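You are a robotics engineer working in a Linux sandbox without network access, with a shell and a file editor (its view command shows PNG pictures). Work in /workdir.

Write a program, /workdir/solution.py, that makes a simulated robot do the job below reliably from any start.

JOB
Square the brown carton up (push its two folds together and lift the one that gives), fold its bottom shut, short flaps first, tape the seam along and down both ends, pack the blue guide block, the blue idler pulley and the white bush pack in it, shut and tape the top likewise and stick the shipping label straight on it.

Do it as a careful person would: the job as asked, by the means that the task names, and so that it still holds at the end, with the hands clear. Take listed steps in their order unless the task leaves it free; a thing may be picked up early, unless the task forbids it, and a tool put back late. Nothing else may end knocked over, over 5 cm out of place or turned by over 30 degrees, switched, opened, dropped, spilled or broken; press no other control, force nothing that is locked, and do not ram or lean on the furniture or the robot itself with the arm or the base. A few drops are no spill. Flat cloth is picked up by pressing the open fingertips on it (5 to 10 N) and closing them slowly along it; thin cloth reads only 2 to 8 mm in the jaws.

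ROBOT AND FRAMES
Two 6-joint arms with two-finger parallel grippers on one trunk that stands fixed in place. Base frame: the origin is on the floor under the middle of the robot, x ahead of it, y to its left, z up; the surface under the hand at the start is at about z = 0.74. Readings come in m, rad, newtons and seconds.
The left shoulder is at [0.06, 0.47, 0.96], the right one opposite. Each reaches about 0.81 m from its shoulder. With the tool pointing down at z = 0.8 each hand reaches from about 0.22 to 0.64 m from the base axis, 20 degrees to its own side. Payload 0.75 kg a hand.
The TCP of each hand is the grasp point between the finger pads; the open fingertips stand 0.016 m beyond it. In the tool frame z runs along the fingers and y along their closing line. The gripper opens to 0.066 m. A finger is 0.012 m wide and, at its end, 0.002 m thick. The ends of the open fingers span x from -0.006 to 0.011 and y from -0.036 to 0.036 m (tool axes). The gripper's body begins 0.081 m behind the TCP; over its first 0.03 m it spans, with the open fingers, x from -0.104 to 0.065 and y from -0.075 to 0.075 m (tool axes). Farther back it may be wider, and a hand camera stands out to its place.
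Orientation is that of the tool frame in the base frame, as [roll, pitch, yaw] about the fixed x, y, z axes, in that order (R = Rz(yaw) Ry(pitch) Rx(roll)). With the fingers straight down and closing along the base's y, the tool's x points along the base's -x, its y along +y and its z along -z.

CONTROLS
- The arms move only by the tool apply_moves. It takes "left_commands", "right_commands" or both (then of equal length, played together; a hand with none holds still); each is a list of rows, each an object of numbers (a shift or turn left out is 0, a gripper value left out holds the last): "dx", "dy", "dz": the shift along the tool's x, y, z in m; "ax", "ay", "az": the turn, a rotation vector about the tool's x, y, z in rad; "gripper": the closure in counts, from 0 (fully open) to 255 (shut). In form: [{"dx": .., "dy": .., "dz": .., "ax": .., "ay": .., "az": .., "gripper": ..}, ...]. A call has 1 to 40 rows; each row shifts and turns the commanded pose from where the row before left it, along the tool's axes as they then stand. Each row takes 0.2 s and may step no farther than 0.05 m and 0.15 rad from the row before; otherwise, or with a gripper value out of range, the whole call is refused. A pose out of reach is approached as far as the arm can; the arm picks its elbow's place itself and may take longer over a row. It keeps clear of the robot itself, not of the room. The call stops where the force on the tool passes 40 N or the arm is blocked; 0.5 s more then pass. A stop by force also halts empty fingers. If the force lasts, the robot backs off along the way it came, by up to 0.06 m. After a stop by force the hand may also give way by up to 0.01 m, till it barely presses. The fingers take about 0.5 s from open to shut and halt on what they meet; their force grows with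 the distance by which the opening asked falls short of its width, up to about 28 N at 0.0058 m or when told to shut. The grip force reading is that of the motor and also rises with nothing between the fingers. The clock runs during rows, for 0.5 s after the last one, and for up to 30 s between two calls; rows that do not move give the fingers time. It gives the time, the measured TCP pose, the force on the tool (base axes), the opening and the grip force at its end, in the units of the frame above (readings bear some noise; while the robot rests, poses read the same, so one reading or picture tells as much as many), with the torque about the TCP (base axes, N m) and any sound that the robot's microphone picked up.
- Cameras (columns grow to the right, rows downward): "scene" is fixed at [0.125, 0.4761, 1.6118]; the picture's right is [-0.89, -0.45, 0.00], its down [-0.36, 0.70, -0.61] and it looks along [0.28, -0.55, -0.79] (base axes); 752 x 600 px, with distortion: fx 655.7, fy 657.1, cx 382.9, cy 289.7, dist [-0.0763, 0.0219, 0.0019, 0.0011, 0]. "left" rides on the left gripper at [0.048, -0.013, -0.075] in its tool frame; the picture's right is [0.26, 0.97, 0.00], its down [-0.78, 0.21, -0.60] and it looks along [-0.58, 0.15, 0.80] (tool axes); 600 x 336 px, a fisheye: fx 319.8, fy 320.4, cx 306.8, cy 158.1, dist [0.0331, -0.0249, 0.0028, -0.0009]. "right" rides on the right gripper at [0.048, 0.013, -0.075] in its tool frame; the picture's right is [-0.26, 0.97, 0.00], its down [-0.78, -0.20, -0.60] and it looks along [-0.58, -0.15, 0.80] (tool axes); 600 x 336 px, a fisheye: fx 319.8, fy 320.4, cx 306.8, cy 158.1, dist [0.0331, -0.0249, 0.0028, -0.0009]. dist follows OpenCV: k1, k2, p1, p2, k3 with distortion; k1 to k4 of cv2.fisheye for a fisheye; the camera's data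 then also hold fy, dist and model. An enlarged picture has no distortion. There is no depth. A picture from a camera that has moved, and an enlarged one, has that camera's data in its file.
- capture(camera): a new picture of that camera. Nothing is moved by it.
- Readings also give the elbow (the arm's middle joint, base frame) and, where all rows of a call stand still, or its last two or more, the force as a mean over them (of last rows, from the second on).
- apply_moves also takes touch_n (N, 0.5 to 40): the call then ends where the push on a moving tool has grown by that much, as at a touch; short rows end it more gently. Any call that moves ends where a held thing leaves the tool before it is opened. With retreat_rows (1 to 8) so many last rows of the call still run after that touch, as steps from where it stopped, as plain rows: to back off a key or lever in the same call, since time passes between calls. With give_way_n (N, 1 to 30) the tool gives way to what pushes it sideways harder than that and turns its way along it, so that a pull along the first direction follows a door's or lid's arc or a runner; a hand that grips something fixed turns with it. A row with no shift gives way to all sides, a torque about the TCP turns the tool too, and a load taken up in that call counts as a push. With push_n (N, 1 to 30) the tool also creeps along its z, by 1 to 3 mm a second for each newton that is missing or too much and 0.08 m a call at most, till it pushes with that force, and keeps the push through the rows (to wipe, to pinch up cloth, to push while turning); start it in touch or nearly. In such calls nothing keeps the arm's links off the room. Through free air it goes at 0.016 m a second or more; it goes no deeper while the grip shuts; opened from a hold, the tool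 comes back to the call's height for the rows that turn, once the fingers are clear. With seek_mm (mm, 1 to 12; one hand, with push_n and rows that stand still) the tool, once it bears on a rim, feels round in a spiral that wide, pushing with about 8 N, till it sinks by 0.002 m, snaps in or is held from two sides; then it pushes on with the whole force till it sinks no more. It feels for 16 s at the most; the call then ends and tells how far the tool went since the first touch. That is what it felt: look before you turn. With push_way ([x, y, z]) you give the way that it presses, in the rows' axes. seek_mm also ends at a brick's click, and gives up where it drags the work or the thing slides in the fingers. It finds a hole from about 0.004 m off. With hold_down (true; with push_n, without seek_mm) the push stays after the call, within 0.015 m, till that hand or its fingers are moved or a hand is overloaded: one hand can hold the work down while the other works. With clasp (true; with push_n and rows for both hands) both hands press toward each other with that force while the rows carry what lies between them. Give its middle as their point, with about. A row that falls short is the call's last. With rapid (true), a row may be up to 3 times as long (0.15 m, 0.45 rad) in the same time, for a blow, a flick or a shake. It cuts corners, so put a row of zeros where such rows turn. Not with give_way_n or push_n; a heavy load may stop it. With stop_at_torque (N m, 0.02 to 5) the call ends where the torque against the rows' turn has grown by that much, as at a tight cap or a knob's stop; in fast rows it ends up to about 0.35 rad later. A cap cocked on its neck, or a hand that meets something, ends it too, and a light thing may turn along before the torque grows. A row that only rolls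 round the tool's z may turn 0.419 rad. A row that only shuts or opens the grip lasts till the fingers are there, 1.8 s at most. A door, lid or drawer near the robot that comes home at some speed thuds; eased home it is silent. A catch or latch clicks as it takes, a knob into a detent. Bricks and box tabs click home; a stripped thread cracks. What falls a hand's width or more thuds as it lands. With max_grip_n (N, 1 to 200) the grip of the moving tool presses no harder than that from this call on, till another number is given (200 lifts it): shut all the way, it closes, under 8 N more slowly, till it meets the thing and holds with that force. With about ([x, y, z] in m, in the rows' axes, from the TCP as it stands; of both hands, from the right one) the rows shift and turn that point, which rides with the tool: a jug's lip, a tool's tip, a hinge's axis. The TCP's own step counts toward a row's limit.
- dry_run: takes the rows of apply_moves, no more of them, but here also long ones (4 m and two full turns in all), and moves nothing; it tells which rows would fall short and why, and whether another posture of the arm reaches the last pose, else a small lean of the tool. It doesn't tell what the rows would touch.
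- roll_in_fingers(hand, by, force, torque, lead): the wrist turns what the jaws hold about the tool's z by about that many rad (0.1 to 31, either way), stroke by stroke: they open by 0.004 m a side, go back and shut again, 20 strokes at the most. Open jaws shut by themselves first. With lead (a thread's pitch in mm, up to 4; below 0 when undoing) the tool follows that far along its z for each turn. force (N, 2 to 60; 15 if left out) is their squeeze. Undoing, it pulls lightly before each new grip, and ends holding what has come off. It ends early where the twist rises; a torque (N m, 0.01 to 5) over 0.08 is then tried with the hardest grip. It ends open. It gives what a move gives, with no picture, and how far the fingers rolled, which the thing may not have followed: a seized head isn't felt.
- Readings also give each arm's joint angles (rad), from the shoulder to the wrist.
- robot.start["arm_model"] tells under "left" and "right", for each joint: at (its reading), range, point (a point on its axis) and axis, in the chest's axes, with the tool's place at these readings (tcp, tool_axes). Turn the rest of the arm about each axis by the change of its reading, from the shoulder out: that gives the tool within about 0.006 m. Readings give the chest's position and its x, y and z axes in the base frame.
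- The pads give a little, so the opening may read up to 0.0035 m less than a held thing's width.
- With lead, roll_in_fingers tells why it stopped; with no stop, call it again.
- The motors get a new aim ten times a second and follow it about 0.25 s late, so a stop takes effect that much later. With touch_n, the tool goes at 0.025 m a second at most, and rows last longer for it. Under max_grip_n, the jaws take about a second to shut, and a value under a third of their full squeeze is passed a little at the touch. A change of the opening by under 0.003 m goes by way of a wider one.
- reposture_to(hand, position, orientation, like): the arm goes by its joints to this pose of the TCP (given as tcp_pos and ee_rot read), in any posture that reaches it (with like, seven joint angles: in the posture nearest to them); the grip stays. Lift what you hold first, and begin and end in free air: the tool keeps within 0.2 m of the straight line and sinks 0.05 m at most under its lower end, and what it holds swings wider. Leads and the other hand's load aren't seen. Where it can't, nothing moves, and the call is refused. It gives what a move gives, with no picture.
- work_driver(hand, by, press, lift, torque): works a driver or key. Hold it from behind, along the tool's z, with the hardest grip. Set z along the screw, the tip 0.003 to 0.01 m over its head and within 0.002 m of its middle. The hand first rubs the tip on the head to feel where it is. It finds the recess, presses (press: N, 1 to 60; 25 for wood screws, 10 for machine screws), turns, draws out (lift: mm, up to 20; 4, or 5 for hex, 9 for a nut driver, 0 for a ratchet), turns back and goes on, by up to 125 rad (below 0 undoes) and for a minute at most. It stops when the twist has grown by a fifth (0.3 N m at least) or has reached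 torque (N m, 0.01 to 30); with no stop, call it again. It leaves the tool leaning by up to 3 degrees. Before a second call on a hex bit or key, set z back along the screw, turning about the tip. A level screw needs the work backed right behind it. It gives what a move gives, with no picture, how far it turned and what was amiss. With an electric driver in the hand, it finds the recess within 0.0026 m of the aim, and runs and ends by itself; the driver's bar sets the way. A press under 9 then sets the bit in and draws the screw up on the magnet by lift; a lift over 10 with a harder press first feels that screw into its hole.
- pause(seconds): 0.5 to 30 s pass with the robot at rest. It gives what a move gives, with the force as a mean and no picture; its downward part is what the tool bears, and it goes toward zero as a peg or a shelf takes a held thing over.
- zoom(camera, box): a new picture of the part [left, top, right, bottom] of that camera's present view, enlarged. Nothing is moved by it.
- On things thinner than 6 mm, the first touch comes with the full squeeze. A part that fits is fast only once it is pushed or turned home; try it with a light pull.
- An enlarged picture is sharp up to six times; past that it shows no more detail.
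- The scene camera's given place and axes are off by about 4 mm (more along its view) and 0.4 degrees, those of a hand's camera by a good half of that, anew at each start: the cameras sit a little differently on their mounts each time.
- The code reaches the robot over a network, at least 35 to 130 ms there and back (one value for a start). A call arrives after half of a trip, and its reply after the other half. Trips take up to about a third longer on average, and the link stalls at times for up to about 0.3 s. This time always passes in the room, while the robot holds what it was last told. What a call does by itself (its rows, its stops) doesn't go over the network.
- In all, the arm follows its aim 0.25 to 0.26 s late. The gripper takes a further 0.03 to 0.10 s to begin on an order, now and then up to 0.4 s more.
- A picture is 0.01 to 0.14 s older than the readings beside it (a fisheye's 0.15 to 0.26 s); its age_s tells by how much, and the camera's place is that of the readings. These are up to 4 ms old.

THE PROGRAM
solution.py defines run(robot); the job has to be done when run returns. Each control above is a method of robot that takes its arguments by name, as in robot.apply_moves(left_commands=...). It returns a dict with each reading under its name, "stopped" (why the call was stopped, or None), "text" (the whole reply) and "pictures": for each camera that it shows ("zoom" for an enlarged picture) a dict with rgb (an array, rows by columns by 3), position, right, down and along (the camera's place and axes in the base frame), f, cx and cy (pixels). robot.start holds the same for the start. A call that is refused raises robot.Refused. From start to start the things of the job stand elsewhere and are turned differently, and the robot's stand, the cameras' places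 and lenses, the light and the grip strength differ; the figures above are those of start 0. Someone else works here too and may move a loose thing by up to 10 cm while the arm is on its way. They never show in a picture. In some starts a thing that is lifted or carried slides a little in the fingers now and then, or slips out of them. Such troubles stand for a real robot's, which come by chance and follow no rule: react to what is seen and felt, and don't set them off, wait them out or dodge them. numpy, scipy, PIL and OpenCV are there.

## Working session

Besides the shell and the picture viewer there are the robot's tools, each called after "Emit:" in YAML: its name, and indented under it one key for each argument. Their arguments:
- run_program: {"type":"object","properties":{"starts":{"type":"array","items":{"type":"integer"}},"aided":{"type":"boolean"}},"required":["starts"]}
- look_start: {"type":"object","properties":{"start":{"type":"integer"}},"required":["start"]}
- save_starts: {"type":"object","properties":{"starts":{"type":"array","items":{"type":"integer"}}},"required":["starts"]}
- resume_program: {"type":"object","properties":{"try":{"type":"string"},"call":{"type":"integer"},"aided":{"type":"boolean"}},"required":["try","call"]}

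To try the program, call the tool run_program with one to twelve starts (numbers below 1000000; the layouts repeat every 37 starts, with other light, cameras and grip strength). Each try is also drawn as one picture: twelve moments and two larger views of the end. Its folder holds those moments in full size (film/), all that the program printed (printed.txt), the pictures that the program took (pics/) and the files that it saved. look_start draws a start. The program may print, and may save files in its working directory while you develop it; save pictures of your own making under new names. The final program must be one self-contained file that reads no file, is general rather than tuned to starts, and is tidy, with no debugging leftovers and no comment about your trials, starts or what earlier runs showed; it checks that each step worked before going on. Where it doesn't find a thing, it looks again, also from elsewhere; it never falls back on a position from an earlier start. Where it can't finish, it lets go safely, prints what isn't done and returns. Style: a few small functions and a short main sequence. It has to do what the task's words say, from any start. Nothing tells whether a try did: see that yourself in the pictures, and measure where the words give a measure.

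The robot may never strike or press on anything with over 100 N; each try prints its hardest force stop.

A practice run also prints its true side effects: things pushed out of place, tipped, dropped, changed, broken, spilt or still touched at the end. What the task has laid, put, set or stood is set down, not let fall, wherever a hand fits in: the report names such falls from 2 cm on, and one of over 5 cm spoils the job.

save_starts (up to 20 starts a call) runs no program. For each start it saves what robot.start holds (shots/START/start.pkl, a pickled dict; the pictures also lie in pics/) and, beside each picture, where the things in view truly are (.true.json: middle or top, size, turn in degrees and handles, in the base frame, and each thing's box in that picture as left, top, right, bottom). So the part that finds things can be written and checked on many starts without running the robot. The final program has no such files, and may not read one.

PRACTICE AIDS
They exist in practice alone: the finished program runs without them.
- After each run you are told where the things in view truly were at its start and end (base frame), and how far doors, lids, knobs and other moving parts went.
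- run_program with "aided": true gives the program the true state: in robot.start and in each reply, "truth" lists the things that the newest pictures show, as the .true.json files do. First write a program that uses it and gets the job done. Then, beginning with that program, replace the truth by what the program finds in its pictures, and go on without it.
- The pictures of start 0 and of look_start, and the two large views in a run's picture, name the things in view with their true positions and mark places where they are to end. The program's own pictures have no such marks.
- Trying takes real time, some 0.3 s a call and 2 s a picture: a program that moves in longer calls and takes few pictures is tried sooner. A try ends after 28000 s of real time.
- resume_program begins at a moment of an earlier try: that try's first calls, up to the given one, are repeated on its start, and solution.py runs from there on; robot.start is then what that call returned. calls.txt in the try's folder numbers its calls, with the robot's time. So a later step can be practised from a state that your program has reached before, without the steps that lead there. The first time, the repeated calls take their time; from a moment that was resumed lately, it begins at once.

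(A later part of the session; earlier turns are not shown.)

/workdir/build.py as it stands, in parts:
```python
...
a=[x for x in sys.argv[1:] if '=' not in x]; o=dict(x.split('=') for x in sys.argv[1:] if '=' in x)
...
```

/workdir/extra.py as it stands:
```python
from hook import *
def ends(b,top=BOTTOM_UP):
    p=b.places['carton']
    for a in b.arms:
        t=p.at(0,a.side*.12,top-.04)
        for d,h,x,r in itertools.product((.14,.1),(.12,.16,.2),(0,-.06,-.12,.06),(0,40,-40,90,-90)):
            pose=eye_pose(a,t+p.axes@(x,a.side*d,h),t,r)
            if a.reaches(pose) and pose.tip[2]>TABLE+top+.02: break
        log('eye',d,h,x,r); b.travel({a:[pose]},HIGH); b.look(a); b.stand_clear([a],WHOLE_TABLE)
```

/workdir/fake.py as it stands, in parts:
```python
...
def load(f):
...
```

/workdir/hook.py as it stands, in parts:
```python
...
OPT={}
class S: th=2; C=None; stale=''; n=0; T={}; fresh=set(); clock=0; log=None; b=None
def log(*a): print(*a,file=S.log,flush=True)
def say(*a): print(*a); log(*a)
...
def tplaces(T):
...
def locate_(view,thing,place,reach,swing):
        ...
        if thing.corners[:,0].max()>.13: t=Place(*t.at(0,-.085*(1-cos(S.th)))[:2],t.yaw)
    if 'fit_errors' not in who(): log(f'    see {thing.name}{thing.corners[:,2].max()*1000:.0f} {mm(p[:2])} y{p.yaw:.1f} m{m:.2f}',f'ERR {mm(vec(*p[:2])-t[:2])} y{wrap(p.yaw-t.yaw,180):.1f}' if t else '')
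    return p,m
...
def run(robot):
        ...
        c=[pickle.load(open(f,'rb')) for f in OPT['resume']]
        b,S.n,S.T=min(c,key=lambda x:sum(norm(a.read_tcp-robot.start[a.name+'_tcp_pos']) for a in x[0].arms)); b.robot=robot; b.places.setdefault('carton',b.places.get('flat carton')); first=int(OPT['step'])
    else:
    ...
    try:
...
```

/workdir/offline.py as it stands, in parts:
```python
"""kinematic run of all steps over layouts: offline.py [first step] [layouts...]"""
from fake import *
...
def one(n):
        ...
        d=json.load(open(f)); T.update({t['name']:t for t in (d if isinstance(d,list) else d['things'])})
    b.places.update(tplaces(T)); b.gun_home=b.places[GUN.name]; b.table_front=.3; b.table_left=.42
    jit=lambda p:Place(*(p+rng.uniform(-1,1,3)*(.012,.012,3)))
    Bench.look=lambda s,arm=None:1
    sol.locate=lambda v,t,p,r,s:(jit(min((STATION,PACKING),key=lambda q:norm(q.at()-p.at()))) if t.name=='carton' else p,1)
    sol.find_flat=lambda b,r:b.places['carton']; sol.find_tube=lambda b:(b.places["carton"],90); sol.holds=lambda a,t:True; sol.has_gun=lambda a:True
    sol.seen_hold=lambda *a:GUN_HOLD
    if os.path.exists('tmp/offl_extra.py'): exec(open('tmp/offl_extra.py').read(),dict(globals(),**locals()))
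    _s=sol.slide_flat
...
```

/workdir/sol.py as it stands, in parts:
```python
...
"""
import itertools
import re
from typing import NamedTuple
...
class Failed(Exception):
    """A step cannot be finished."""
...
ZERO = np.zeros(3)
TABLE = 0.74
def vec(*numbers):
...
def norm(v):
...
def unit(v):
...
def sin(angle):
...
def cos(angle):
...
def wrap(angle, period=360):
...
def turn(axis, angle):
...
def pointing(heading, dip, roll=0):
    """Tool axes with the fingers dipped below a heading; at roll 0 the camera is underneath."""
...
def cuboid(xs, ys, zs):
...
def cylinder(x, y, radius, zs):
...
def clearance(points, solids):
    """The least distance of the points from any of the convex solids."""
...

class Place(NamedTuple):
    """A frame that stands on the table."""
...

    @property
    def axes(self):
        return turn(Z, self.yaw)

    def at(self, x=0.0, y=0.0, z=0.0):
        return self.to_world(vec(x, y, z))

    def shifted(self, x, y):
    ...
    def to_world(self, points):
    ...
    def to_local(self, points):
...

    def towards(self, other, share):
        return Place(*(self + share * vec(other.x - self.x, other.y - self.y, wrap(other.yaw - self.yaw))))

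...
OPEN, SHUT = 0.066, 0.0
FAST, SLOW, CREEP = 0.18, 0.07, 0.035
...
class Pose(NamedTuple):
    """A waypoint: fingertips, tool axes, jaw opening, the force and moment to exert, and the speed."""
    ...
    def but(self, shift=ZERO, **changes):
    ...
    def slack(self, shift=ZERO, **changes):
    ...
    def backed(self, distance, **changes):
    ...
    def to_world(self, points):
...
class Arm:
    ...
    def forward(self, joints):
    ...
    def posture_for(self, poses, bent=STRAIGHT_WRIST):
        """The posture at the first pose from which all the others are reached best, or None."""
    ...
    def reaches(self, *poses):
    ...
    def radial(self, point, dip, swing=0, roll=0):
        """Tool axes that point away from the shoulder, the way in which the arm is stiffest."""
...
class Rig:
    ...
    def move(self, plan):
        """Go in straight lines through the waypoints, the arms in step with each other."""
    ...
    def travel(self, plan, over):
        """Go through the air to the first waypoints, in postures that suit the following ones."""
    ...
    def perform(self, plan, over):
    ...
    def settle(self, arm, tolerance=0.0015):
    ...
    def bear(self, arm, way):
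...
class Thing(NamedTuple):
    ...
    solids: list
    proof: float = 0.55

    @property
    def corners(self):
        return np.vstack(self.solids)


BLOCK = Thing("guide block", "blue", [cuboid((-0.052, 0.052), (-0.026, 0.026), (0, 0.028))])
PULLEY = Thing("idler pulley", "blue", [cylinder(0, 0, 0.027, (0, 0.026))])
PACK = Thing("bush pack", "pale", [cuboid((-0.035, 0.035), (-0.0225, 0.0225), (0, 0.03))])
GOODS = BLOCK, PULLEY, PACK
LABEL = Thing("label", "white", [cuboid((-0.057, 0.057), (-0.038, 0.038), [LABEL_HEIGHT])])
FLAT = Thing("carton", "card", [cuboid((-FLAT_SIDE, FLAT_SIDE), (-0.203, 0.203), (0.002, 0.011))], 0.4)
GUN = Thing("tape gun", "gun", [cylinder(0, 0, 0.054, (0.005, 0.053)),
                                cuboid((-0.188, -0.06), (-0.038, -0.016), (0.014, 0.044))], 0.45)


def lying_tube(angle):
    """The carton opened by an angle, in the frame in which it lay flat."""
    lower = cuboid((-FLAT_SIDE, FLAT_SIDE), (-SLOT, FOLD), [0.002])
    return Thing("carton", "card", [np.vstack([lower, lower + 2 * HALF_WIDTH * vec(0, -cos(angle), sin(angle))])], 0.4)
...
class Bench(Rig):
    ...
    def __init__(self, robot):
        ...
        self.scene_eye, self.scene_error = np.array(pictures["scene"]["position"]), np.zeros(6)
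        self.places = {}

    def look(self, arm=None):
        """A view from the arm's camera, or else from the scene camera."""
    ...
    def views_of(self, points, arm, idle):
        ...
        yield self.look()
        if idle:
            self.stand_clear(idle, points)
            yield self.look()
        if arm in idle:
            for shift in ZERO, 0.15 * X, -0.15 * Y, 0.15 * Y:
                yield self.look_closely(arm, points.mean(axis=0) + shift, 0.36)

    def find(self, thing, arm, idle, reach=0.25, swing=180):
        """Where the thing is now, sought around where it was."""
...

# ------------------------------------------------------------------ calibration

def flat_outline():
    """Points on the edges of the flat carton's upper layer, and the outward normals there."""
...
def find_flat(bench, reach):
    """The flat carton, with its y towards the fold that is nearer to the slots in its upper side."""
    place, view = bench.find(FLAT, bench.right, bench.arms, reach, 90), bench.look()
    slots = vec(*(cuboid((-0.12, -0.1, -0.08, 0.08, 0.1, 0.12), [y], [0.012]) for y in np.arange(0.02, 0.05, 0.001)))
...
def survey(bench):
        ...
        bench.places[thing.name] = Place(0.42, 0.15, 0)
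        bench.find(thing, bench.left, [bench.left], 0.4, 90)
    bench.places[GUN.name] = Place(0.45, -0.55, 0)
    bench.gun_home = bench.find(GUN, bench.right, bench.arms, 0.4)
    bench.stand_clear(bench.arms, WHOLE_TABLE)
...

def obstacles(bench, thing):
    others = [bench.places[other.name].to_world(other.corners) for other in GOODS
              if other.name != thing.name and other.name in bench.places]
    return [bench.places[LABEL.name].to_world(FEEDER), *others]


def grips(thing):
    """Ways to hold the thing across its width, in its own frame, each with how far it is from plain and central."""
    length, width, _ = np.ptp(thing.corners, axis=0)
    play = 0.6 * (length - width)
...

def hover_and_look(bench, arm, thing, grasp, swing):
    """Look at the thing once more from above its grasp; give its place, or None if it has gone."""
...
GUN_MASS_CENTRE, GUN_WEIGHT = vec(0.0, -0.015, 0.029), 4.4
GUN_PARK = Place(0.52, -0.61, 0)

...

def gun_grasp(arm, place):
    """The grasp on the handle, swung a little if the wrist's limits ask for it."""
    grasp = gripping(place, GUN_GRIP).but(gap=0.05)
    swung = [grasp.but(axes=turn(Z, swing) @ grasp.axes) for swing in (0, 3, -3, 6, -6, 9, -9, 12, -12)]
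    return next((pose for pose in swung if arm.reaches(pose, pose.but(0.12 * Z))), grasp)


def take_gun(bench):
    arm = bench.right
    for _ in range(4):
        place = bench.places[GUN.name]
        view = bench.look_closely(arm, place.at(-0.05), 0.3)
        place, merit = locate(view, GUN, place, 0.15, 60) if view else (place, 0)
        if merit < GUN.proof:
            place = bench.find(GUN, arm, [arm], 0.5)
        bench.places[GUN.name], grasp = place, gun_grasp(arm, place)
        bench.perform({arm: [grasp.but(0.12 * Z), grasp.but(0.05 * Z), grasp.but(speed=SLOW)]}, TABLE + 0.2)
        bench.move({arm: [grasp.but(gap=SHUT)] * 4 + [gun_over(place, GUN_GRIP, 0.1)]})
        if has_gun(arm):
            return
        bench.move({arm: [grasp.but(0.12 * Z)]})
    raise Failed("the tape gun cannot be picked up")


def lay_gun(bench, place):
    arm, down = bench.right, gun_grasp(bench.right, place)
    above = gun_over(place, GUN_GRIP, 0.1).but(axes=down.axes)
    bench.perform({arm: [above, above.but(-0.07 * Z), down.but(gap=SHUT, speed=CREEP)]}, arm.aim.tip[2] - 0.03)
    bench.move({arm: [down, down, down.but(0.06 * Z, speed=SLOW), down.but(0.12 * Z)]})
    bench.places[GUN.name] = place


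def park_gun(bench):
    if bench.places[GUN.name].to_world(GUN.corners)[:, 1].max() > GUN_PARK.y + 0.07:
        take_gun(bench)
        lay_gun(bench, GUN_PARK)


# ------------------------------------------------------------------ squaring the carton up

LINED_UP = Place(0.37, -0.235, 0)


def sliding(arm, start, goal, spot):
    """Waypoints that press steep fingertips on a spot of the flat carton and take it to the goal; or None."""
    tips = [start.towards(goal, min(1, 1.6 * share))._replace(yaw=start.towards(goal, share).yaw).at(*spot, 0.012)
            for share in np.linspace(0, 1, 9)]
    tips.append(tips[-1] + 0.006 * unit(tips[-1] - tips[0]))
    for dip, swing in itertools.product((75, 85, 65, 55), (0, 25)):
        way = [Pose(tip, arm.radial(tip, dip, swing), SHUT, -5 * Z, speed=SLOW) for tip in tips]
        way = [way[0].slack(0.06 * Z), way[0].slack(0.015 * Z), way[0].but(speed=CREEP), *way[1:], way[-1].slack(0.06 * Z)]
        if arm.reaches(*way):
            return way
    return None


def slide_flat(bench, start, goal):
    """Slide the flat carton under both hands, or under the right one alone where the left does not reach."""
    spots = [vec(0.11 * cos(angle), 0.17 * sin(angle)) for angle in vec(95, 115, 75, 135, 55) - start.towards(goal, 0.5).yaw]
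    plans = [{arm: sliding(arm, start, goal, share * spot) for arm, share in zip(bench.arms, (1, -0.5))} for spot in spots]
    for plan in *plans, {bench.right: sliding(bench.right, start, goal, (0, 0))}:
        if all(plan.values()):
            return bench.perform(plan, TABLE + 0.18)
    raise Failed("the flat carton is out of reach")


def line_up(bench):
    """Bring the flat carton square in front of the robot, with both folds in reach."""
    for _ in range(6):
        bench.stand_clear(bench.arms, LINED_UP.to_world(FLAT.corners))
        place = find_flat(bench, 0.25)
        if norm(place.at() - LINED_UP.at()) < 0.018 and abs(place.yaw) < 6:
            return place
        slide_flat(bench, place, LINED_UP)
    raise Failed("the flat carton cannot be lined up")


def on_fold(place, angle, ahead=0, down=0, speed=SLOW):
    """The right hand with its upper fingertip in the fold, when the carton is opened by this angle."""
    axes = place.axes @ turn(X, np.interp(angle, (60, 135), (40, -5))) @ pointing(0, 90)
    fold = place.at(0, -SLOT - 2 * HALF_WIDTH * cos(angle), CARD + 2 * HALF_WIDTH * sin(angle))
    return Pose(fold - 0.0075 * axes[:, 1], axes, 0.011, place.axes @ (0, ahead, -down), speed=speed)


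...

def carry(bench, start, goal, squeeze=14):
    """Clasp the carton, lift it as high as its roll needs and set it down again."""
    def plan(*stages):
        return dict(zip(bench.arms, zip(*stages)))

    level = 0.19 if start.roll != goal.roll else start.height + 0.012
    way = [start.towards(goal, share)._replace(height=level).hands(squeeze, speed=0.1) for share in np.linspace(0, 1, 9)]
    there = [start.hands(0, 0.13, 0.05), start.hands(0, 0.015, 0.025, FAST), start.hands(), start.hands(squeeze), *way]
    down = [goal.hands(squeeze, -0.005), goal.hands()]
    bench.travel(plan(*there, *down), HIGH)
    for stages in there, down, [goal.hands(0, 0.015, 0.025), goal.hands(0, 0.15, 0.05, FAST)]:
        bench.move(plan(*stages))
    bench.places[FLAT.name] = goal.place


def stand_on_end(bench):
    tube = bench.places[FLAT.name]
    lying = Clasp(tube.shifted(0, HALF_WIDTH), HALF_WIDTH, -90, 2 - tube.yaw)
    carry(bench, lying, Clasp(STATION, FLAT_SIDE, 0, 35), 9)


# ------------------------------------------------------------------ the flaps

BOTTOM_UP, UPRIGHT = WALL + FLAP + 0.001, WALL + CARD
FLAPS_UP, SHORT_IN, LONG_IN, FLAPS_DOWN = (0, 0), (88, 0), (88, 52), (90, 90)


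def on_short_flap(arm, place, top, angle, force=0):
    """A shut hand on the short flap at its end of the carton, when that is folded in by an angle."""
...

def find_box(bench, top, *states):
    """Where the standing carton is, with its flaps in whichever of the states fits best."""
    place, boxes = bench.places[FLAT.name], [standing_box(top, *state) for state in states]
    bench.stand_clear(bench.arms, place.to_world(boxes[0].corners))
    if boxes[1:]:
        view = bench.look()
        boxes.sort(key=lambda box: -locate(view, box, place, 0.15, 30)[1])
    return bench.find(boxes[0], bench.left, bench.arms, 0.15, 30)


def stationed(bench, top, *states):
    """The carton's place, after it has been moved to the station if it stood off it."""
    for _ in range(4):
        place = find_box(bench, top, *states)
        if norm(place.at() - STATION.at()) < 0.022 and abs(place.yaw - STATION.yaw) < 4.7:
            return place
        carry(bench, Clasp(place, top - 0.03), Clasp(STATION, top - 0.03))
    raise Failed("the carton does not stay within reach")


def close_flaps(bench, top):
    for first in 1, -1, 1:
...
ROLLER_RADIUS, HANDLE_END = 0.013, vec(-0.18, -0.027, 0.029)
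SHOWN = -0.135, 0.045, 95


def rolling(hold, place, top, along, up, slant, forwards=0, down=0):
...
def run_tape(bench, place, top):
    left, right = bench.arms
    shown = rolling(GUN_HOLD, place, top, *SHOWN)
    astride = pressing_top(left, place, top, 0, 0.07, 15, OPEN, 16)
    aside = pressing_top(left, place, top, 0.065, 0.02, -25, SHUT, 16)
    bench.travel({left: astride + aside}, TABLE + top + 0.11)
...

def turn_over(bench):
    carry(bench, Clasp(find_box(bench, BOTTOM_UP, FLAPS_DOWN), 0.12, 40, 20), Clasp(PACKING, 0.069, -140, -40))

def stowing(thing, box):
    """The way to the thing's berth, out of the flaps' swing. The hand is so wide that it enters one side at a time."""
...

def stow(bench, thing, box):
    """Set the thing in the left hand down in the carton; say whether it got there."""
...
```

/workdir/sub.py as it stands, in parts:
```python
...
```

```bash
cd /workdir && cp -r src tmp/src_091 && python3 - <<'E'
from sub import *
# ---- core
sub('a','import itertools\n','import contextlib\nimport itertools\n')
sub('a','''    def towards(self, other, share):
        return Place(''','''    def is_near(self, other, distance, angle):
        return norm(self.at() - other.at()) < distance and abs(wrap(self.yaw - other.yaw)) < angle

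    def clear_of(self, solid, corners, room, shift):
        """The place, moved by as much of a shift as gives a thing with these corners room beside the solid."""
        options = [self.shifted(*(share * vec(*shift))) for share in np.linspace(0, 1, 7)]
        return next((place for place in options if gap_between(place.to_world(corners), solid) > room), options[-1])

    def towards(self, other, share):
        return Place(''')
sub('a','''class Place(NamedTuple):''','''def gap_between(one, other):
    """The distance between the footprints of two convex solids; below zero where they overlap."""
    ways = cylinder(0, 0, 1, [0]).T
    return ((one @ ways).min(axis=0) - (other @ ways).max(axis=0)).max()


class Place(NamedTuple):''')
sub('a',"    ways = cylinder(0, 0, 1, [0]).T\n","    ways = np.array([turn(Z, angle) @ X for angle in range(0, 360, 3)]).T\n")
# ---- vision
sub('b','''    proof: float = 0.55

    @property
    def corners(self):
        return np.vstack(self.solids)
''','''    proof: float = 0.5
    roll: float = 0

    @property
    def corners(self):
        return np.vstack(self.solids)

    @property
    def size(self):
        return np.ptp(self.corners, axis=0)

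    def tipped(self, roll, pitch=0):
        """The thing as it rests on another of its sides."""
        solids = [(solid - self.size * Z / 2) @ (turn(Y, pitch) @ turn(X, roll)).T for solid in self.solids]
        lowest = np.vstack(solids)[:, 2].min()
        return self._replace(solids=[solid - lowest * Z for solid in solids], roll=roll)
''')
sub('b','''(0.014, 0.044))], 0.45)
''','''(0.014, 0.044))], 0.45)
SHAPES = {BLOCK.name: [BLOCK, BLOCK.tipped(90)],
          PULLEY.name: [PULLEY, PULLEY.tipped(90)],
          PACK.name: [PACK, PACK.tipped(90), PACK.tipped(90, 90)],
          GUN.name: [GUN, GUN.tipped(180), GUN.tipped(90, -6), GUN.tipped(-90, -21)]}
''')
open('src/b_vision.py','a').write('''

def identify(view, shapes, place, reach, swing):
    """The shape that fits the view best and its place, or None. A tipped shape has to fit clearly better."""
    sightings = [(shape, *locate(view, shape, place, reach, swing)) for shape in shapes if view]
    proven = [(merit - 0.06 * bool(shape.roll), shape, seen) for shape, seen, merit in sightings if merit > shape.proof]
    return max(proven, key=lambda sighting: sighting[0])[1:] if proven else None
''')
# ---- bench
cut('c','    def find(self','\n\n# ------------------------------------------------------------------ calibration','''    def find(self, shapes, arm, idle, reach=0.25, swing=180):
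        """Which of its shapes a thing has now and where it is, sought around where it was."""
        name, place = shapes[0].name, self.places[shapes[0].name]
        for view in self.views_of(place.to_world(shapes[0].corners), arm, idle):
            sighting = identify(view, shapes, place, reach, swing)
            if sighting:
                self.places[name] = sighting[1]
                return sighting
        raise Failed(f"the {name} is not to be seen")
''')
sub('c','''        self.places = {}
''','''        self.places = {}
        self.gun_home = self.table_front = self.table_left = self.load = None
''')
sub('c','''        if idle:
            self.stand_clear(idle, points)
            yield self.look()
        if arm in idle:
            for shift in ZERO, 0.15 * X, -0.15 * Y, 0.15 * Y:
                yield self.look_closely(arm, points.mean(axis=0) + shift, 0.36)
''','''        self.stand_clear(idle, points)
        yield self.look()
        for shift in ZERO, 0.15 * X, -0.15 * Y, 0.15 * Y, -0.12 * X:
            yield self.look_closely(arm, points.mean(axis=0) + shift, 0.38)
''')
sub('c','place, view = bench.find(FLAT, bench.right, bench.arms, reach, 90), bench.look()','(_, place), view = bench.find([FLAT], bench.right, bench.arms, reach, 90), bench.look()')
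# ---- goods
sub('d','bench.find(thing, bench.left, [bench.left], 0.4, 90)\n    bench.places[GUN','bench.find([thing], bench.left, [bench.left], 0.4, 90)\n    bench.places[GUN')
sub('d','bench.gun_home = bench.find(GUN, ','_, bench.gun_home = bench.find([GUN], ')
sub('d','length, width, _ = np.ptp(thing.corners, axis=0)','length, width, _ = thing.size')
cut('d','def obstacles(','def grips(','''def obstacles(bench, thing):
    """The solids that the hand has to keep off when it handles this thing."""
    others = [LABEL._replace(solids=[FEEDER]), bench.carton, *GOODS]
    return [bench.places[other.name].to_world(other.corners) for other in others if other.name != thing.name]


''')
sub('c','        self.places = {}\n','        self.places, self.carton = {}, FLAT\n')
cut('d','def hover_and_look(',None,'''def find_good(bench, thing):
    return bench.find(SHAPES[thing.name], bench.left, [bench.left], 0.4, 90)


def hover_and_look(bench, thing):
    """Find the thing and look at it once more from above; give its shape and place."""
    arm = bench.left
    for _ in range(4):
        shape, place = find_good(bench, thing)
        grasp, _ = best_grasp(bench, shape, place)
        bench.travel({arm: [overhead(arm, grasp.but(0.05 * grasp.axes[:, 0], gap=OPEN), bench.headroom - TABLE), grasp]}, bench.headroom)
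        sighting = identify(bench.look(arm), SHAPES[thing.name], place, 0.03, 90)
        if sighting:
            return sighting
    return find_good(bench, thing)


def holds(bench):
    return bench.load is not None and abs(bench.left.gap - bench.load[0].size[1] + 0.002) < 0.007


def pick(bench, thing):
    """Lift the thing with the left hand, and note its shape and the grip as the load."""
    arm = bench.left
    for _ in range(6):
        shape, place = hover_and_look(bench, thing)
        grasp, grip = best_grasp(bench, shape, place)
        bench.perform({arm: [overhead(arm, grasp.backed(0.05), 0.08), grasp.backed(0.035 + shape.roll / 3000)]}, bench.headroom)
        bench.settle(arm)
        bench.move({arm: [grasp.but(speed=SLOW)]})
        if arm.pose.tip[2] < grasp.tip[2] + 0.009:
            shut, out = grasp.but(gap=SHUT), 0.033 * Z + 0.025 * unit(place.at() - bench.places[LABEL.name].at())
            bench.move({arm: [*[shut] * 4, shut.but(out * Z, speed=SLOW), *within_reach(arm, [shut.but(out), shut.but(out + 0.09 * Z)])]})
            bench.load = shape, grip.but(gap=SHUT)
            if holds(bench):
                return
            bench.load = None
            if arm.gap > 0.01:
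                bench.move({arm: [shut.but(out * Z), shut.but(0.005 * Z, speed=SLOW), grasp.but(0.005 * Z, gap=OPEN)]})
        bench.move({arm: [overhead(arm, grasp.but(gap=OPEN), 0.12)]})
    raise Failed(f"the {thing.name} cannot be picked up")


def free_spot(bench, shape, grip):
    """A place beside the work zone with room for the thing, and the hand's pose there: canted, to lay a tipped thing flat."""
    def merit(place, pose):
        corners = place.to_world(np.vstack([shape.corners, shape.corners + (0, -0.05 * (pose.axes.T @ place.axes)[2, 1], 0)]))
        margin = min(corners[:, 0].min() - bench.table_front, bench.table_left - corners[:, 1].max(),
                     clearance(corners, [WORK_ZONE]) + 0.01)
        if margin < 0.012 or not bench.left.reaches(pose.backed(0.04), pose, pose.but(0.12 * Z)):
            return -1
        room = clearance(np.vstack([corners, pose.to_world(hand)]), solids)
        return min(room, 0.03) + min(margin, 0.03) / 3 - place.y / 100

    solids, hand = obstacles(bench, shape), hand_points(OPEN)
    places = [Place(*spot) for spot in cuboid(np.arange(0.3, 0.57, 0.02), np.arange(0.2, 0.5, 0.02), (0, 90, 180, 270))]
    options = [(place, gripping(place, grip, cant)) for place in places for cant in ((44, -44) if shape.roll else [0])]
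    return max(options, key=lambda option: merit(*option))


def set_aside(bench):
    """Put the load of the left hand down where there is room."""
    arm, (place, down) = bench.left, free_spot(bench, *bench.load)
    down, away = down.but(0.002 * Z), down.backed(0.04, gap=OPEN, speed=SLOW)
    bench.travel({arm: [down.but(0.12 * Z), down]}, bench.headroom)
    if holds(bench):
        bench.move({arm: [down.but(0.04 * Z), down.but(push=-2 * Z, speed=SLOW)]})
        bench.move({arm: [arm.aim.slack(gap=OPEN)] * 2 + [away, overhead(arm, away, 0.09)]})
    bench.places[bench.load[0].name], bench.load = place, None


def in_the_way(bench, thing):
    return clearance(bench.places[thing.name].to_world(thing.corners), [WORK_ZONE]) < -0.01


def clear_goods(bench):
    """Move the goods away from where the carton is worked on."""
    for _ in range(9):
        pending = [thing for thing in GOODS if in_the_way(bench, thing)]
        if not pending:
            return
        pick(bench, max(pending, key=lambda thing: bench.places[thing.name].y))
        set_aside(bench)
        for thing in GOODS:
            find_good(bench, thing)
    raise Failed("the goods cannot be moved out of the way")
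''')
sub('c','''    def look(self, arm=None):''','''    @property
    def headroom(self):
        """The height at which the fingertips pass over everything on the table."""
        return TABLE + max(0.14, self.carton.size[2] + 0.045)

    def look(self, arm=None):''')
# ---- gun
cut('e','def gun_grasp(',None,'''def gun_grasp(arm, place):
    """The grasp on the handle, swung a little if the wrist's limits ask for it; None if it is out of reach."""
    grasp = gripping(place, GUN_GRIP).but(gap=0.05)
    swung = [grasp.but(axes=turn(Z, swing) @ grasp.axes) for swing in (0, 3, -3, 6, -6, 9, -9, 12, -12)]
    return next((pose for pose in swung if arm.reaches(pose, pose.but(0.12 * Z))), None)


def find_gun(bench):
    """How and where the gun lies, seen from close by if possible."""
    for _ in range(2):
        place = bench.places[GUN.name]
        sighting = identify(bench.look_closely(bench.right, place.at(-0.05), 0.34), SHAPES[GUN.name], place, 0.12, 180)
        if sighting:
            bench.places[GUN.name] = sighting[1]
            break
        sighting = bench.find(SHAPES[GUN.name], bench.right, [bench.right], 0.5)
    return sighting


def tip_gun_flat(bench, shape, place):
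    """Push the gun, which stands on its edge, over onto its plate."""
    arm, side = bench.right, np.sign(shape.roll)
    way = [Pose(place.at(0, side * across, height), arm.radial(place.at(), 80), SHUT, speed=SLOW)
           for across, height in ((-0.06, 0.2), (-0.06, 0.09), (0.05, 0.085), (0.05, 0.2))]
    bench.perform({arm: within_reach(arm, way)}, bench.headroom + 0.05)


def by_handle_end(shape, place, roll, angles, gap=SHUT):
    """The hand, fingers down, on the end of the handle as the gun is raised about its nose through these angles."""
    nose = vec(0.11, -0.027 * cos(shape.roll), 0.012)
    return [Pose(place.to_world(nose - turn(Y, angle) @ (0.27, 0, 0) - 0.02 * sin(angle) * Z), pointing(place.yaw, 90, roll),
                 gap, speed=SLOW) for angle in angles]


def drag_gun(bench, shape, place):
    """Draw the gun by its handle to where it can be gripped; from upside down it is hung up and turned round."""
    arm, angles = bench.right, range(0, 91, 15) if shape.roll else (0, 4)
    for roll in 0, 180:
        up = within_reach(arm, by_handle_end(shape, place, roll, angles))
        down = within_reach(arm, by_handle_end(GUN, GUN_SPOT, roll + shape.roll, angles[::-1]))
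        if shape.roll:
            up, down = [*up, up[-1].but(0.03 * Z)], [down[0].but(0.03 * Z), *down]
        else:
            up += [within_reach(arm, by_handle_end(GUN, place.towards(GUN_SPOT, share / 8), roll, [4]))[0] for share in range(9)]
        if arm.reaches(*up):
            bench.perform({arm: [overhead(arm, up[0].but(gap=OPEN), 0.1), up[0].but(gap=OPEN), *[up[0]] * 3, *up]}, bench.headroom)
            if has_gun(arm):
                bench.perform({arm: down}, TABLE)
            bench.move({arm: [arm.aim.but(gap=OPEN)] * 2 + [overhead(arm, down[-1].but(gap=OPEN), 0.15)]})
            bench.places[GUN.name] = GUN_SPOT
            return
    raise Failed("the tape gun lies out of reach")


def take_gun(bench):
    arm = bench.right
    for _ in range(8):
        shape, place = find_gun(bench)
        grasp = gun_grasp(arm, place)
        if abs(shape.roll) == 90:
            tip_gun_flat(bench, shape, place)
        elif shape.roll or not grasp or abs(place.yaw) > 50:
            drag_gun(bench, shape, place)
        else:
            bench.perform({arm: [grasp.but(0.12 * Z), grasp.but(0.05 * Z), grasp.but(speed=SLOW)]}, bench.headroom)
            bench.move({arm: [grasp.but(gap=SHUT)] * 4 + [gun_over(place, GUN_GRIP, 0.06).but(axes=grasp.axes)]})
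            if has_gun(arm):
                return
            bench.move({arm: [grasp.but(0.12 * Z)]})
    raise Failed("the tape gun cannot be picked up")


def lay_gun(bench, place):
    arm, down = bench.right, gun_grasp(bench.right, place) or gripping(place, GUN_GRIP).but(gap=0.05)
    above = gun_over(place, GUN_GRIP, 0.06).but(axes=down.axes)
    bench.travel({arm: [above, down]}, above.tip[2])
    if has_gun(arm):
        bench.move({arm: [above.but(-0.03 * Z), down.but(gap=SHUT, speed=CREEP)]})
        bench.move({arm: [arm.aim.slack(gap=0.05)] * 2 + [down.but(0.06 * Z, speed=SLOW), down.but(0.12 * Z)]})
    bench.places[GUN.name] = place


def put_gun(bench, goal):
    """See to it that the gun lies at the goal."""
    for _ in range(6):
        if has_gun(bench.right):
            lay_gun(bench, goal)
        shape, place = find_gun(bench)
        if not shape.roll and place.is_near(goal, 0.025, 18):
            return
        take_gun(bench)
    raise Failed("the tape gun cannot be put in its place")


def make_room(bench):
    clear_goods(bench)
    if bench.places[GUN.name].to_world(GUN.corners)[:, 1].max() > GUN_PARK.y + 0.07:
        put_gun(bench, GUN_PARK)
''')
sub('e','GUN_PARK = Place(0.52, -0.61, 0)','GUN_PARK, GUN_SPOT = Place(0.52, -0.61, 0), Place(0.45, -0.52, 0)')
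# ---- erect
cut('f','def sliding(','def on_fold(','''def sliding(arm, start, goal, spot):
    """Waypoints that press steep fingertips on a spot of the flat carton and take it to the goal; or None."""
    tips = [start.towards(goal, min(1, 1.6 * share))._replace(yaw=start.towards(goal, share).yaw).at(*spot, 0.01)
            for share in np.linspace(0, 1, 9)]
    tips.append(tips[-1] + 0.008 * unit(tips[-1] - tips[0]))
    for dip, swing in itertools.product((75, 85, 65, 55), (0, 25)):
        way = [Pose(tip, arm.radial(tip, dip, swing), SHUT, -8 * Z, speed=SLOW) for tip in tips]
        way = [way[0].slack(0.06 * Z), way[0].slack(0.02 * Z), way[0].but(-0.003 * Z, speed=CREEP), *way, way[-1].slack(0.06 * Z)]
        if arm.reaches(*way):
            return way
    return None


def slide_flat(bench, start, goal):
    """Slide the flat carton under both hands, or under the right one alone where the left does not reach."""
    spots = [vec(0.11 * cos(angle), 0.17 * sin(angle)) for angle in vec(95, 115, 75, 135, 55) - start.towards(goal, 0.5).yaw]
    plans = [{arm: sliding(arm, start, goal, share * spot) for arm, share in zip(bench.arms, (1, -0.5))} for spot in spots]
    for plan in *plans, {bench.right: sliding(bench.right, start, goal, (0, 0))}:
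        if all(plan.values()):
            bench.travel(plan, TABLE + 0.18)
            bench.move({arm: way[1:3] for arm, way in plan.items()})
            for arm in plan:
                arm.aim = plan[arm][3]
                bench.bear(arm, -Z)
            return bench.move({arm: way[3:] for arm, way in plan.items()})
    raise Failed("the flat carton is out of reach")


def line_up(bench):
    """Bring the flat carton square in front of the robot, with both folds in reach."""
    for _ in range(7):
        bench.stand_clear(bench.arms, LINED_UP.to_world(FLAT.corners))
        place = find_flat(bench, 0.25)
        if place.is_near(LINED_UP, 0.018, 6):
            return place
        slide_flat(bench, place, LINED_UP)
    raise Failed("the flat carton cannot be lined up")


''')
cut('f','def carry(',None,'''def carry(bench, start, goal, squeeze=14):
    """Clasp the carton, lift it as high as its roll needs and set it down again; say whether it was held."""
    def plan(*stages):
        return dict(zip(bench.arms, zip(*stages)))

    def held(*stages):
        bench.move(plan(*stages))
        return norm(bench.left.pose.tip - bench.right.pose.tip) > 2 * HALF_LENGTH

    level = 0.19 if start.roll != goal.roll else start.height + 0.012
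    way = [start.towards(goal, share)._replace(height=level).hands(squeeze, speed=0.1) for share in np.linspace(0, 1, 9)]
    there = [start.hands(0, 0.13, 0.05), start.hands(0, 0.015, 0.025, FAST), start.hands(), start.hands(squeeze)]
    bench.travel(plan(*there, *way, goal.hands()), max(HIGH, bench.headroom))
    end = goal if held(*there) else start
    carried = end is goal and held(*way) and held(goal.hands(squeeze, -0.005))
    bench.move(plan(end.hands(), end.hands(), end.hands(0, 0.015, 0.025), end.hands(0, 0.15, 0.05, FAST)))
    bench.places[FLAT.name] = end.place
    return carried


def stand_on_end(bench):
    tube = bench.places[FLAT.name]
    for _ in range(3):
        if carry(bench, Clasp(tube.shifted(0, HALF_WIDTH), HALF_WIDTH, -90, 2 - tube.yaw), Clasp(STATION, FLAT_SIDE, 0, 35), 9):
            return
        tube, _ = find_tube(bench)
    raise Failed("the carton cannot be stood on end")
''')
cut('g','def find_box(','def close_flaps(','''def find_box(bench, top, *states):
    """Where the standing carton is, with its flaps in whichever of the states fits best."""
    boxes = [standing_box(top, *state) for state in states]
    bench.stand_clear(bench.arms, bench.places[FLAT.name].to_world(boxes[0].corners))
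    bench.carton, place = bench.find(boxes, bench.left, bench.arms, 0.15, 30)
    return place


def placed(bench, goal, top, *states):
    """The carton's place, after it has been moved to the goal if it stood off it."""
    for _ in range(4):
        place = find_box(bench, top, *states)
        if place.is_near(goal, 0.022, 4.7):
            return place
        carry(bench, Clasp(place, top - 0.03), Clasp(goal, top - 0.03))
    raise Failed("the carton does not stay within reach")


''')
sub('g','stationed(bench, top','placed(bench, STATION, top',0)
# ---- tape
sub('h','OPEN, 16)','OPEN, 13)'); sub('h','SHUT, 16)','SHUT, 13)')
cut('h','    take_gun(bench)\n',None,'''    take_gun(bench)
    bench.travel({right: sum((there + along for there, along, _ in tape_ways(GUN_HOLD, place, top)), [beside, shown])}, TABLE)
    bench.move({right: [shown]})
    hold = has_gun(right) and seen_hold(bench, place, top)
    if hold:
        roll_tape(bench, tape_ways(hold, place, top), [astride[1], astride[1].but(gap=SHUT), *aside[1:]])
    above = rolling(GUN_HOLD, place, top, np.clip(place.to_local(right.aim.tip)[1], -0.18, 0.18), 0.07, 90)
    bench.move({right: [above]})
    bench.move({left: [overhead(left, left.aim, 0.09)]})
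    bench.stand_clear([left], WHOLE_TABLE)
    bench.move({right: [beside.but(speed=0.12)]})


def view_of_end(bench, arm, place, height):
    """A view of the carton's end wall on the arm's side, at this height."""
    target = place.at(0, arm.side * HALF_LENGTH, height)
    for out, up, across, roll in itertools.product((0.14, 0.1), (0.15, 0.2, 0.26), (0, -0.06, -0.12, 0.06), (0, 40, -40, 90, -90)):
        pose = eye_pose(arm, target + place.axes @ (across, arm.side * out, up), target, roll)
        if pose.tip[2] > bench.headroom - 0.01 and arm.reaches(pose):
            bench.travel({arm: [pose]}, HIGH)
            view = bench.look(arm)
            bench.stand_clear([arm], WHOLE_TABLE)
            return view
    raise Failed("the end of the carton cannot be looked at")


def shows_tape(view, place, alongs, heights):
    across = (-0.012, 0, 0.012)
    return view.sample("tape", place.to_world(cuboid(across, alongs, heights))).reshape(len(across), -1).max(axis=0).mean() > 0.75


def is_taped(bench, arm, place, top):
    """Whether tape covers the arm's half of the seam and runs down that end."""
    view, end = view_of_end(bench, arm, place, top - 0.03), arm.side * (HALF_LENGTH + CARD)
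    return shows_tape(view, place, np.linspace(0, end, 20), [top]) and shows_tape(view, place, [end], top - TAPE_LEG)


def tape_seam(bench, top):
    place = placed(bench, STATION, top, LONG_IN)
    for _ in range(6):
        run_tape(bench, place, top)
        put_gun(bench, GUN_PARK)
        place = placed(bench, STATION, top, LONG_IN, FLAPS_DOWN)
        if all(is_taped(bench, arm, place, top) for arm in bench.arms):
            return
    raise Failed("the tape does not stick")
''')
sub('h','    shown = rolling(GUN_HOLD, place, top, *SHOWN)\n','    beside, shown = rolling(GUN_HOLD, place, top, -0.19, 0.07, 90), rolling(GUN_HOLD, place, top, *SHOWN)\n')
sub('h','SHOWN = -0.135, 0.045, 95\n','SHOWN = -0.135, 0.045, 95\nTAPE_LEG = np.linspace(0.005, 0.045, 12)\n')
# ---- pack
cut('i','def turn_over(','def stowing(','''def packing_place(bench):
    return PACKING.clear_of(bench.places[LABEL.name].to_world(FEEDER), bench.carton.corners, 0.03, (-0.022, -0.015))


def turn_over(bench):
    """Roll the carton onto its taped side, which the tape on its end then shows."""
    for _ in range(3):
        carry(bench, Clasp(find_box(bench, BOTTOM_UP, FLAPS_DOWN), 0.12, 40, 20), Clasp(packing_place(bench), 0.069, -140, -40))
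        place = find_box(bench, UPRIGHT, FLAPS_UP)
        view = view_of_end(bench, bench.left, place, 0.08)
        if shows_tape(view, place, [HALF_LENGTH + CARD], 0.015 + TAPE_LEG / 2):
            return
        if not shows_tape(view, place, [HALF_LENGTH + CARD], BOTTOM_UP - TAPE_LEG):
            break
    raise Failed("the carton cannot be turned over")


''')
sub('i','np.ptp(thing.corners, axis=0)','thing.size')
cut('i','def stow(',None,'''def stow(bench, box):
    """Set the load of the left hand down in the carton; say whether it got there."""
    arm, thing = bench.left, bench.load[0]
    way = stowing(thing, box)
    bench.travel({arm: way}, way[0].tip[2])
    if not holds(bench):
        return False
    bench.move({arm: way[:2]})
    bench.settle(arm)
    bench.move({arm: way[2:]})
    arrived = holds(bench) and arm.pose.tip[2] < way[-1].tip[2] + 0.011
    if arrived:
        bench.move({arm: [way[-1].but(gap=thing.size[1] + 0.011)] * 3})
        bench.load = None
    bench.move({arm: [pose for pose in way[-3::-1] if pose.tip[2] > arm.pose.tip[2]] or way[:1]})
    return arrived


def lies_inside(bench, thing, box):
    """Whether the thing shows in the carton, apart from those that were packed before it."""
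    view, solids = bench.look_closely(bench.left, box.at(), 0.36), []
    for good in GOODS:
        sighting = identify(view, [shape._replace(proof=0.35) for shape in SHAPES[good.name]], box, 0.1, 90)
        inside = sighting and (np.abs(box.to_local(sighting[1].at())[:2]) < (HALF_WIDTH, HALF_LENGTH)).all()
        if good is thing:
            return inside and clearance(sighting[1].at(z=0.01)[None], solids) > 0.005
        if inside:
            solids.append(sighting[1].to_world(sighting[0].corners))


def pack(bench, thing):
    for _ in range(7):
        box = placed(bench, packing_place(bench), UPRIGHT, FLAPS_UP)
        pick(bench, thing)
        shape, grip = bench.load
        stowed = not shape.roll and not grip.tip[0] and grip.axes[2, 2] < -0.99 and stow(bench, box)
        if holds(bench):
            set_aside(bench)
        elif stowed or lies_inside(bench, thing, box):
            bench.places[thing.name] = box
            return
    raise Failed(f"the {thing.name} does not go into the carton")


def pack_goods(bench):
    for thing in GOODS:
        pack(bench, thing)
''')
E
cat > src/j_label.py <<'E'
# ------------------------------------------------------------------ the label

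LABEL_PINCH, LABEL_OFFSET = -0.047, 0.039
STUCK_LABEL = LABEL._replace(solids=[LABEL.corners + (UPRIGHT - LABEL_HEIGHT) * Z])
PEELING = ((0.1, 0.05, 20, 0.03), (0.015, 0.035, 20, 0.03), (0.003, 0, 20, 0.03), *[(0.003, 0, 20, SHUT)] * 3,
           (0.023, 0.005, 20, SHUT), (0.063, 0.01, 20, SHUT), (0.15, 0.01, 20, SHUT))
LAYING = ((0.13, -0.012, 20, SHUT), (0.08, -0.012, 20, SHUT), (0.05, -0.012, 20, SHUT), (0.03, -0.005, 22, SHUT),
          (0.009, 0, 27, SHUT), (0.013, 0, 27, 0.012), (0.013, 0.04, 27, 0.012), (0.12, 0.06, 27, 0.012))


def pinching(place, level, stages, swing, roll):
    """The left hand with one finger over and one under the near end of a label that lies at the place and level."""
    return [Pose(place.at(LABEL_PINCH - back, -swing / 1800, level + up), place.axes @ turn(Y, dip) @ pointing(swing, 0, roll),
                 gap, speed=CREEP if up < 0.07 else SLOW) for up, back, dip, gap in stages]


def label_ways(arm, feeder, target):
    """The ways that peel the label off its feeder and lay it on the target, in one and the same grip."""
    for grip in itertools.product((0, -15, -30, -40, -50), (90, -90)):
        ways = pinching(feeder, LABEL_HEIGHT, PEELING, *grip), pinching(target, UPRIGHT, LAYING, *grip)
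        if all(arm.reaches(*way) for way in ways):
            return ways
    raise Failed("the label is out of reach")


def dabbing(arm, box, stops):
    ways = [pressing_top(arm, box, UPRIGHT, LABEL_OFFSET, along, 0, SHUT, 10) for along in stops]
    dabs = [pose for *_, down in ways for pose in (down.slack(0.02 * Z), down, down, down, down.slack(0.02 * Z))]
    return [ways[0][0], *dabs, ways[-1][0]]


def find_label(bench):
    _, place = bench.find([LABEL], bench.left, [bench.left], 0.25, 60)
    closer = identify(bench.look_closely(bench.left, place.at(z=LABEL_HEIGHT), 0.22), [LABEL], place, 0.12, 30)
    return closer[1] if closer else place


def follow_closely(bench, arm, way, steps):
    bench.travel({arm: way}, TABLE + 0.23)
    bench.move({arm: way[:2]})
    bench.settle(arm)
    bench.move({arm: way[2:steps]})


def press_label(bench, box, leaving):
    """The right hand presses the free end down and holds it while the left one slides out; then it presses the rest."""
    left, right = bench.arms
    first = dabbing(right, box, (-0.044, -0.022, -0.003))
    bench.perform({right: first[:-2]}, HIGH)
    bench.move({left: leaving})
    bench.move({right: first[-2:] + dabbing(right, box, (0.012, 0.028, 0.046))})


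def stick_label(bench):
    arm = bench.left
    for _ in range(4):
        box, feeder = placed(bench, STATION, UPRIGHT, FLAPS_DOWN), find_label(bench)
        target = box.shifted(LABEL_OFFSET, 0)._replace(yaw=box.yaw - 90)
        peeling, laying = label_ways(arm, feeder, target)
        follow_closely(bench, arm, peeling, len(peeling))
        follow_closely(bench, arm, laying, 5)
        press_label(bench, box, laying[5:])
        bench.stand_clear(bench.arms, WHOLE_TABLE)
        sighting = identify(bench.look_closely(bench.right, box.at(z=UPRIGHT), 0.25), [STUCK_LABEL], target, 0.08, 30)
        if sighting:
            if not sighting[1].is_near(target, 0.03, 8):
                raise Failed("the label is not straight")
            return
    raise Failed("the label does not come off its feeder")
E
cat > src/z_main.py <<'E'
# ------------------------------------------------------------------ the job

def return_gun(bench):
    carton = bench.places[FLAT.name].to_world(bench.carton.corners)
    put_gun(bench, bench.gun_home.clear_of(carton, GUN.corners, 0.02, (0, -0.025)))


def let_go(bench):
    """Put down whatever the hands hold and take them clear of the table."""
    with contextlib.suppress(Failed):
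        if holds(bench):
            set_aside(bench)
        if has_gun(bench.right):
            lay_gun(bench, GUN_PARK)
    with contextlib.suppress(Failed):
        bench.stand_clear(bench.arms, WHOLE_TABLE)


STEPS = [("find the carton", calibrate),
         ("find the other things", survey),
         ("make room", make_room),
         ("square the carton up", square_up),
         ("stand it on end", stand_on_end),
         ("fold the bottom shut", lambda bench: close_flaps(bench, BOTTOM_UP)),
         ("tape the bottom", lambda bench: tape_seam(bench, BOTTOM_UP)),
         ("turn the carton over", turn_over),
         ("pack the goods", pack_goods),
         ("fold the top shut", lambda bench: close_flaps(bench, UPRIGHT)),
         ("tape the top", lambda bench: tape_seam(bench, UPRIGHT)),
         ("stick the label on", stick_label),
         ("put the tape gun back", return_gun)]


def run(robot):
    bench = Bench(robot)
    for done, (_, step) in enumerate(STEPS):
        try:
            step(bench)
        except (Failed, robot.Refused) as trouble:
            print(f"Stopped: {trouble}. Not done: {', '.join(name for name, _ in STEPS[done:])}.")
            break
    let_go(bench)
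E
python3 build.py lib && python3 -m pyflakes sol.py; cat > tmp/poses.py <<'E'
import sys; sys.path.insert(0,'/workdir')
from hook import *
import glob
for r in sys.argv[1:]:
  for f in sorted(glob.glob(f'runs/{r}/my/*.pkl')):
    d=pickle.load(open(f,'rb')); w=d['who']
    if 'hover' in w or 'take_gun' in w or (r.endswith('29') and int(f.split('/')[-1][:3])>111):
        v=view(f[:-3]+'png'); P=tplaces(d['T'])
        ths=[GUN] if 'gun' in w else [BLOCK] if 'hover' not in w else [min(GOODS,key=lambda t:norm(P[t.name].at()-v.arm.pose.tip))]
        for t in ths: print(f.split('/')[-1][:5],t.name[:3],*['%.2f'%locate(v,s,P[t.name],.12 if t is GUN else .03,180 if t is GUN else 90)[1] for s in SHAPES[t.name]],end='; ')
  print()
E
python3 tmp/poses.py 089_start0 089_start22 089_start29 089_start32 088_start1 088_start3 088_start4
```

```text
066_l gui 0.67 0.37; 085_r tap 0.78 0.63 0.40 0.35; 169_r tap 0.71 0.62 0.35 0.34; 221_l gui 0.91 0.32; 241_l idl 0.92 0.62; 262_l bus 0.89 0.40 0.45; 283_l bus 0.86 0.39 0.46; 348_r tap 0.70 0.61 0.33 0.34; 
095_l bus 0.90 0.42 0.48; 113_l gui 0.85 0.45; 133_l idl 0.71 0.59; 
061_l bus 0.81 0.41 0.44; 084_l idl 0.95 0.63; 102_l gui 0.93 0.28; 114_s gui 0.42 0.56; 117_s gui 0.22 0.76; 120_l gui 0.19 0.84; 123_l gui 0.33 0.85; 126_l gui 0.10 0.13; 129_l gui -0.00 -0.00; 
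063_l idl 0.92 0.61; 082_l gui 0.92 0.33; 101_l bus 0.87 0.40 0.51; 120_r tap 0.75 0.60 0.35 0.36; 127_r tap 0.72 0.66 0.38 0.37; 211_r tap 0.73 0.60 0.14 0.11; 266_l gui 0.91 0.34; 288_l idl 0.93 0.62; 313_l bus 0.83 0.37 0.50; 384_r tap 0.72 0.59 0.32 0.35; 
064_l idl 0.94 0.63; 080_l gui 0.94 0.33; 094_r tap 0.72 0.60 0.16 0.13; 175_r tap 0.71 0.60 0.33 0.11; 226_l gui 0.94 0.51; 254_l idl 0.95 0.62; 281_l bus 0.86 0.42 0.51; 
064_l gui 0.60 0.34; 081_l bus 0.89 0.41 0.49; 173_r tap 0.71 0.62 0.13 0.10; 229_l gui 0.91 0.41; 251_l idl 0.92 0.59; 272_l bus 0.88 0.40 0.53; 
066_r tap 0.71 0.60 0.25 0.22; 146_r tap 0.72 0.61 0.35 0.38; 202_l gui 0.91 0.34; 224_l idl 0.92 0.61; 236_l idl 0.93 0.60; 262_l bus 0.88 0.40 0.43; 
python3.13: No module named pyflakes
```

```bash
cd /workdir; python3 - <<'E'
from sub import *
cut('b','def identify(',None,'''def identify(view, shapes, place, reach, swing):
    """The shape that fits the view best and its place, or None."""
    sightings = [(shape, *locate(view, shape, place, reach, swing)) for shape in shapes if view]
    proven = [(shape, seen, merit) for shape, seen, merit in sightings if merit > shape.proof]
    return max(proven, key=lambda sighting: sighting[2])[:2] if proven else None
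''')
sub('hook.py',"b.places.setdefault('carton',b.places.get('flat carton')); first=int(OPT['step'])","first=int(OPT.get('as',OPT['step'])); b.__dict__.setdefault('load',None); b.__dict__.setdefault('carton',standing_box(BOTTOM_UP,88,52) if first>4 else FLAT)")
sub('hook.py',"log(f'    see {thing.name}{thing.corners[:,2].max()*1000:.0f}","m>.28 and log(f'    see {thing.name}{thing.corners[:,2].max()*1000:.0f}/{thing.roll}")
sub('fake.py',"b.places.setdefault('carton',b.places.get('flat carton'))","b.__dict__.setdefault('load',None); b.__dict__.setdefault('carton',FLAT)")
sub('offline.py',"sol.holds=lambda a,t:True; sol.has_gun=lambda a:True","sol.holds=lambda b:b.load is not None; sol.has_gun=lambda a:a.gap==0 and a.aim.twist.any(); sol.shows_tape=lambda *a:True")
sub('offline.py',"(STATION,PACKING)","(STATION,packing_place(b))")
sub('offline.py',"    b.places.update(tplaces(T));","    b.places[GUN.name]=Place(rng.uniform(.4,.58),rng.uniform(-.6,-.36),rng.uniform(-25,45)); b.places.update(tplaces(T));")
open('extra.py','a').write('''
def drops(b):
    import hook
    p=b.places['carton']; a=b.right
    for share in eval(hook.OPT.get('shares','1,.6,.8,.4')):
        take_gun(b)
        goal=rolling(GUN_HOLD,p,BOTTOM_UP,-.19,.07,90); q=a.posture_for(sum((t+l for t,l,_ in tape_ways(GUN_HOLD,p,BOTTOM_UP)),[goal]))
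        b.travel({a:[a.forward(a.aim_joints+share*(q-a.aim_joints)).but(gap=SHUT)]},TABLE)
        b.move({a:[a.aim.but(gap=.034)]*4}); b.move({a:[a.aim.but(gap=OPEN)]*4}); b.look(); g=S.T['red tape gun']; say('DROPPED',share,g['centre'],g['yaw'],g['tilt'])
        put_gun(b,GUN_PARK)
''')
E
head -1 extra.py; python3 build.py 089_start0 7 as=6 stop=6 x=drops; (time python3 offline.py 2) > tmp/off.txt 2>&1 &
```

```text
from hook import *
try 089_start0 call 159
```

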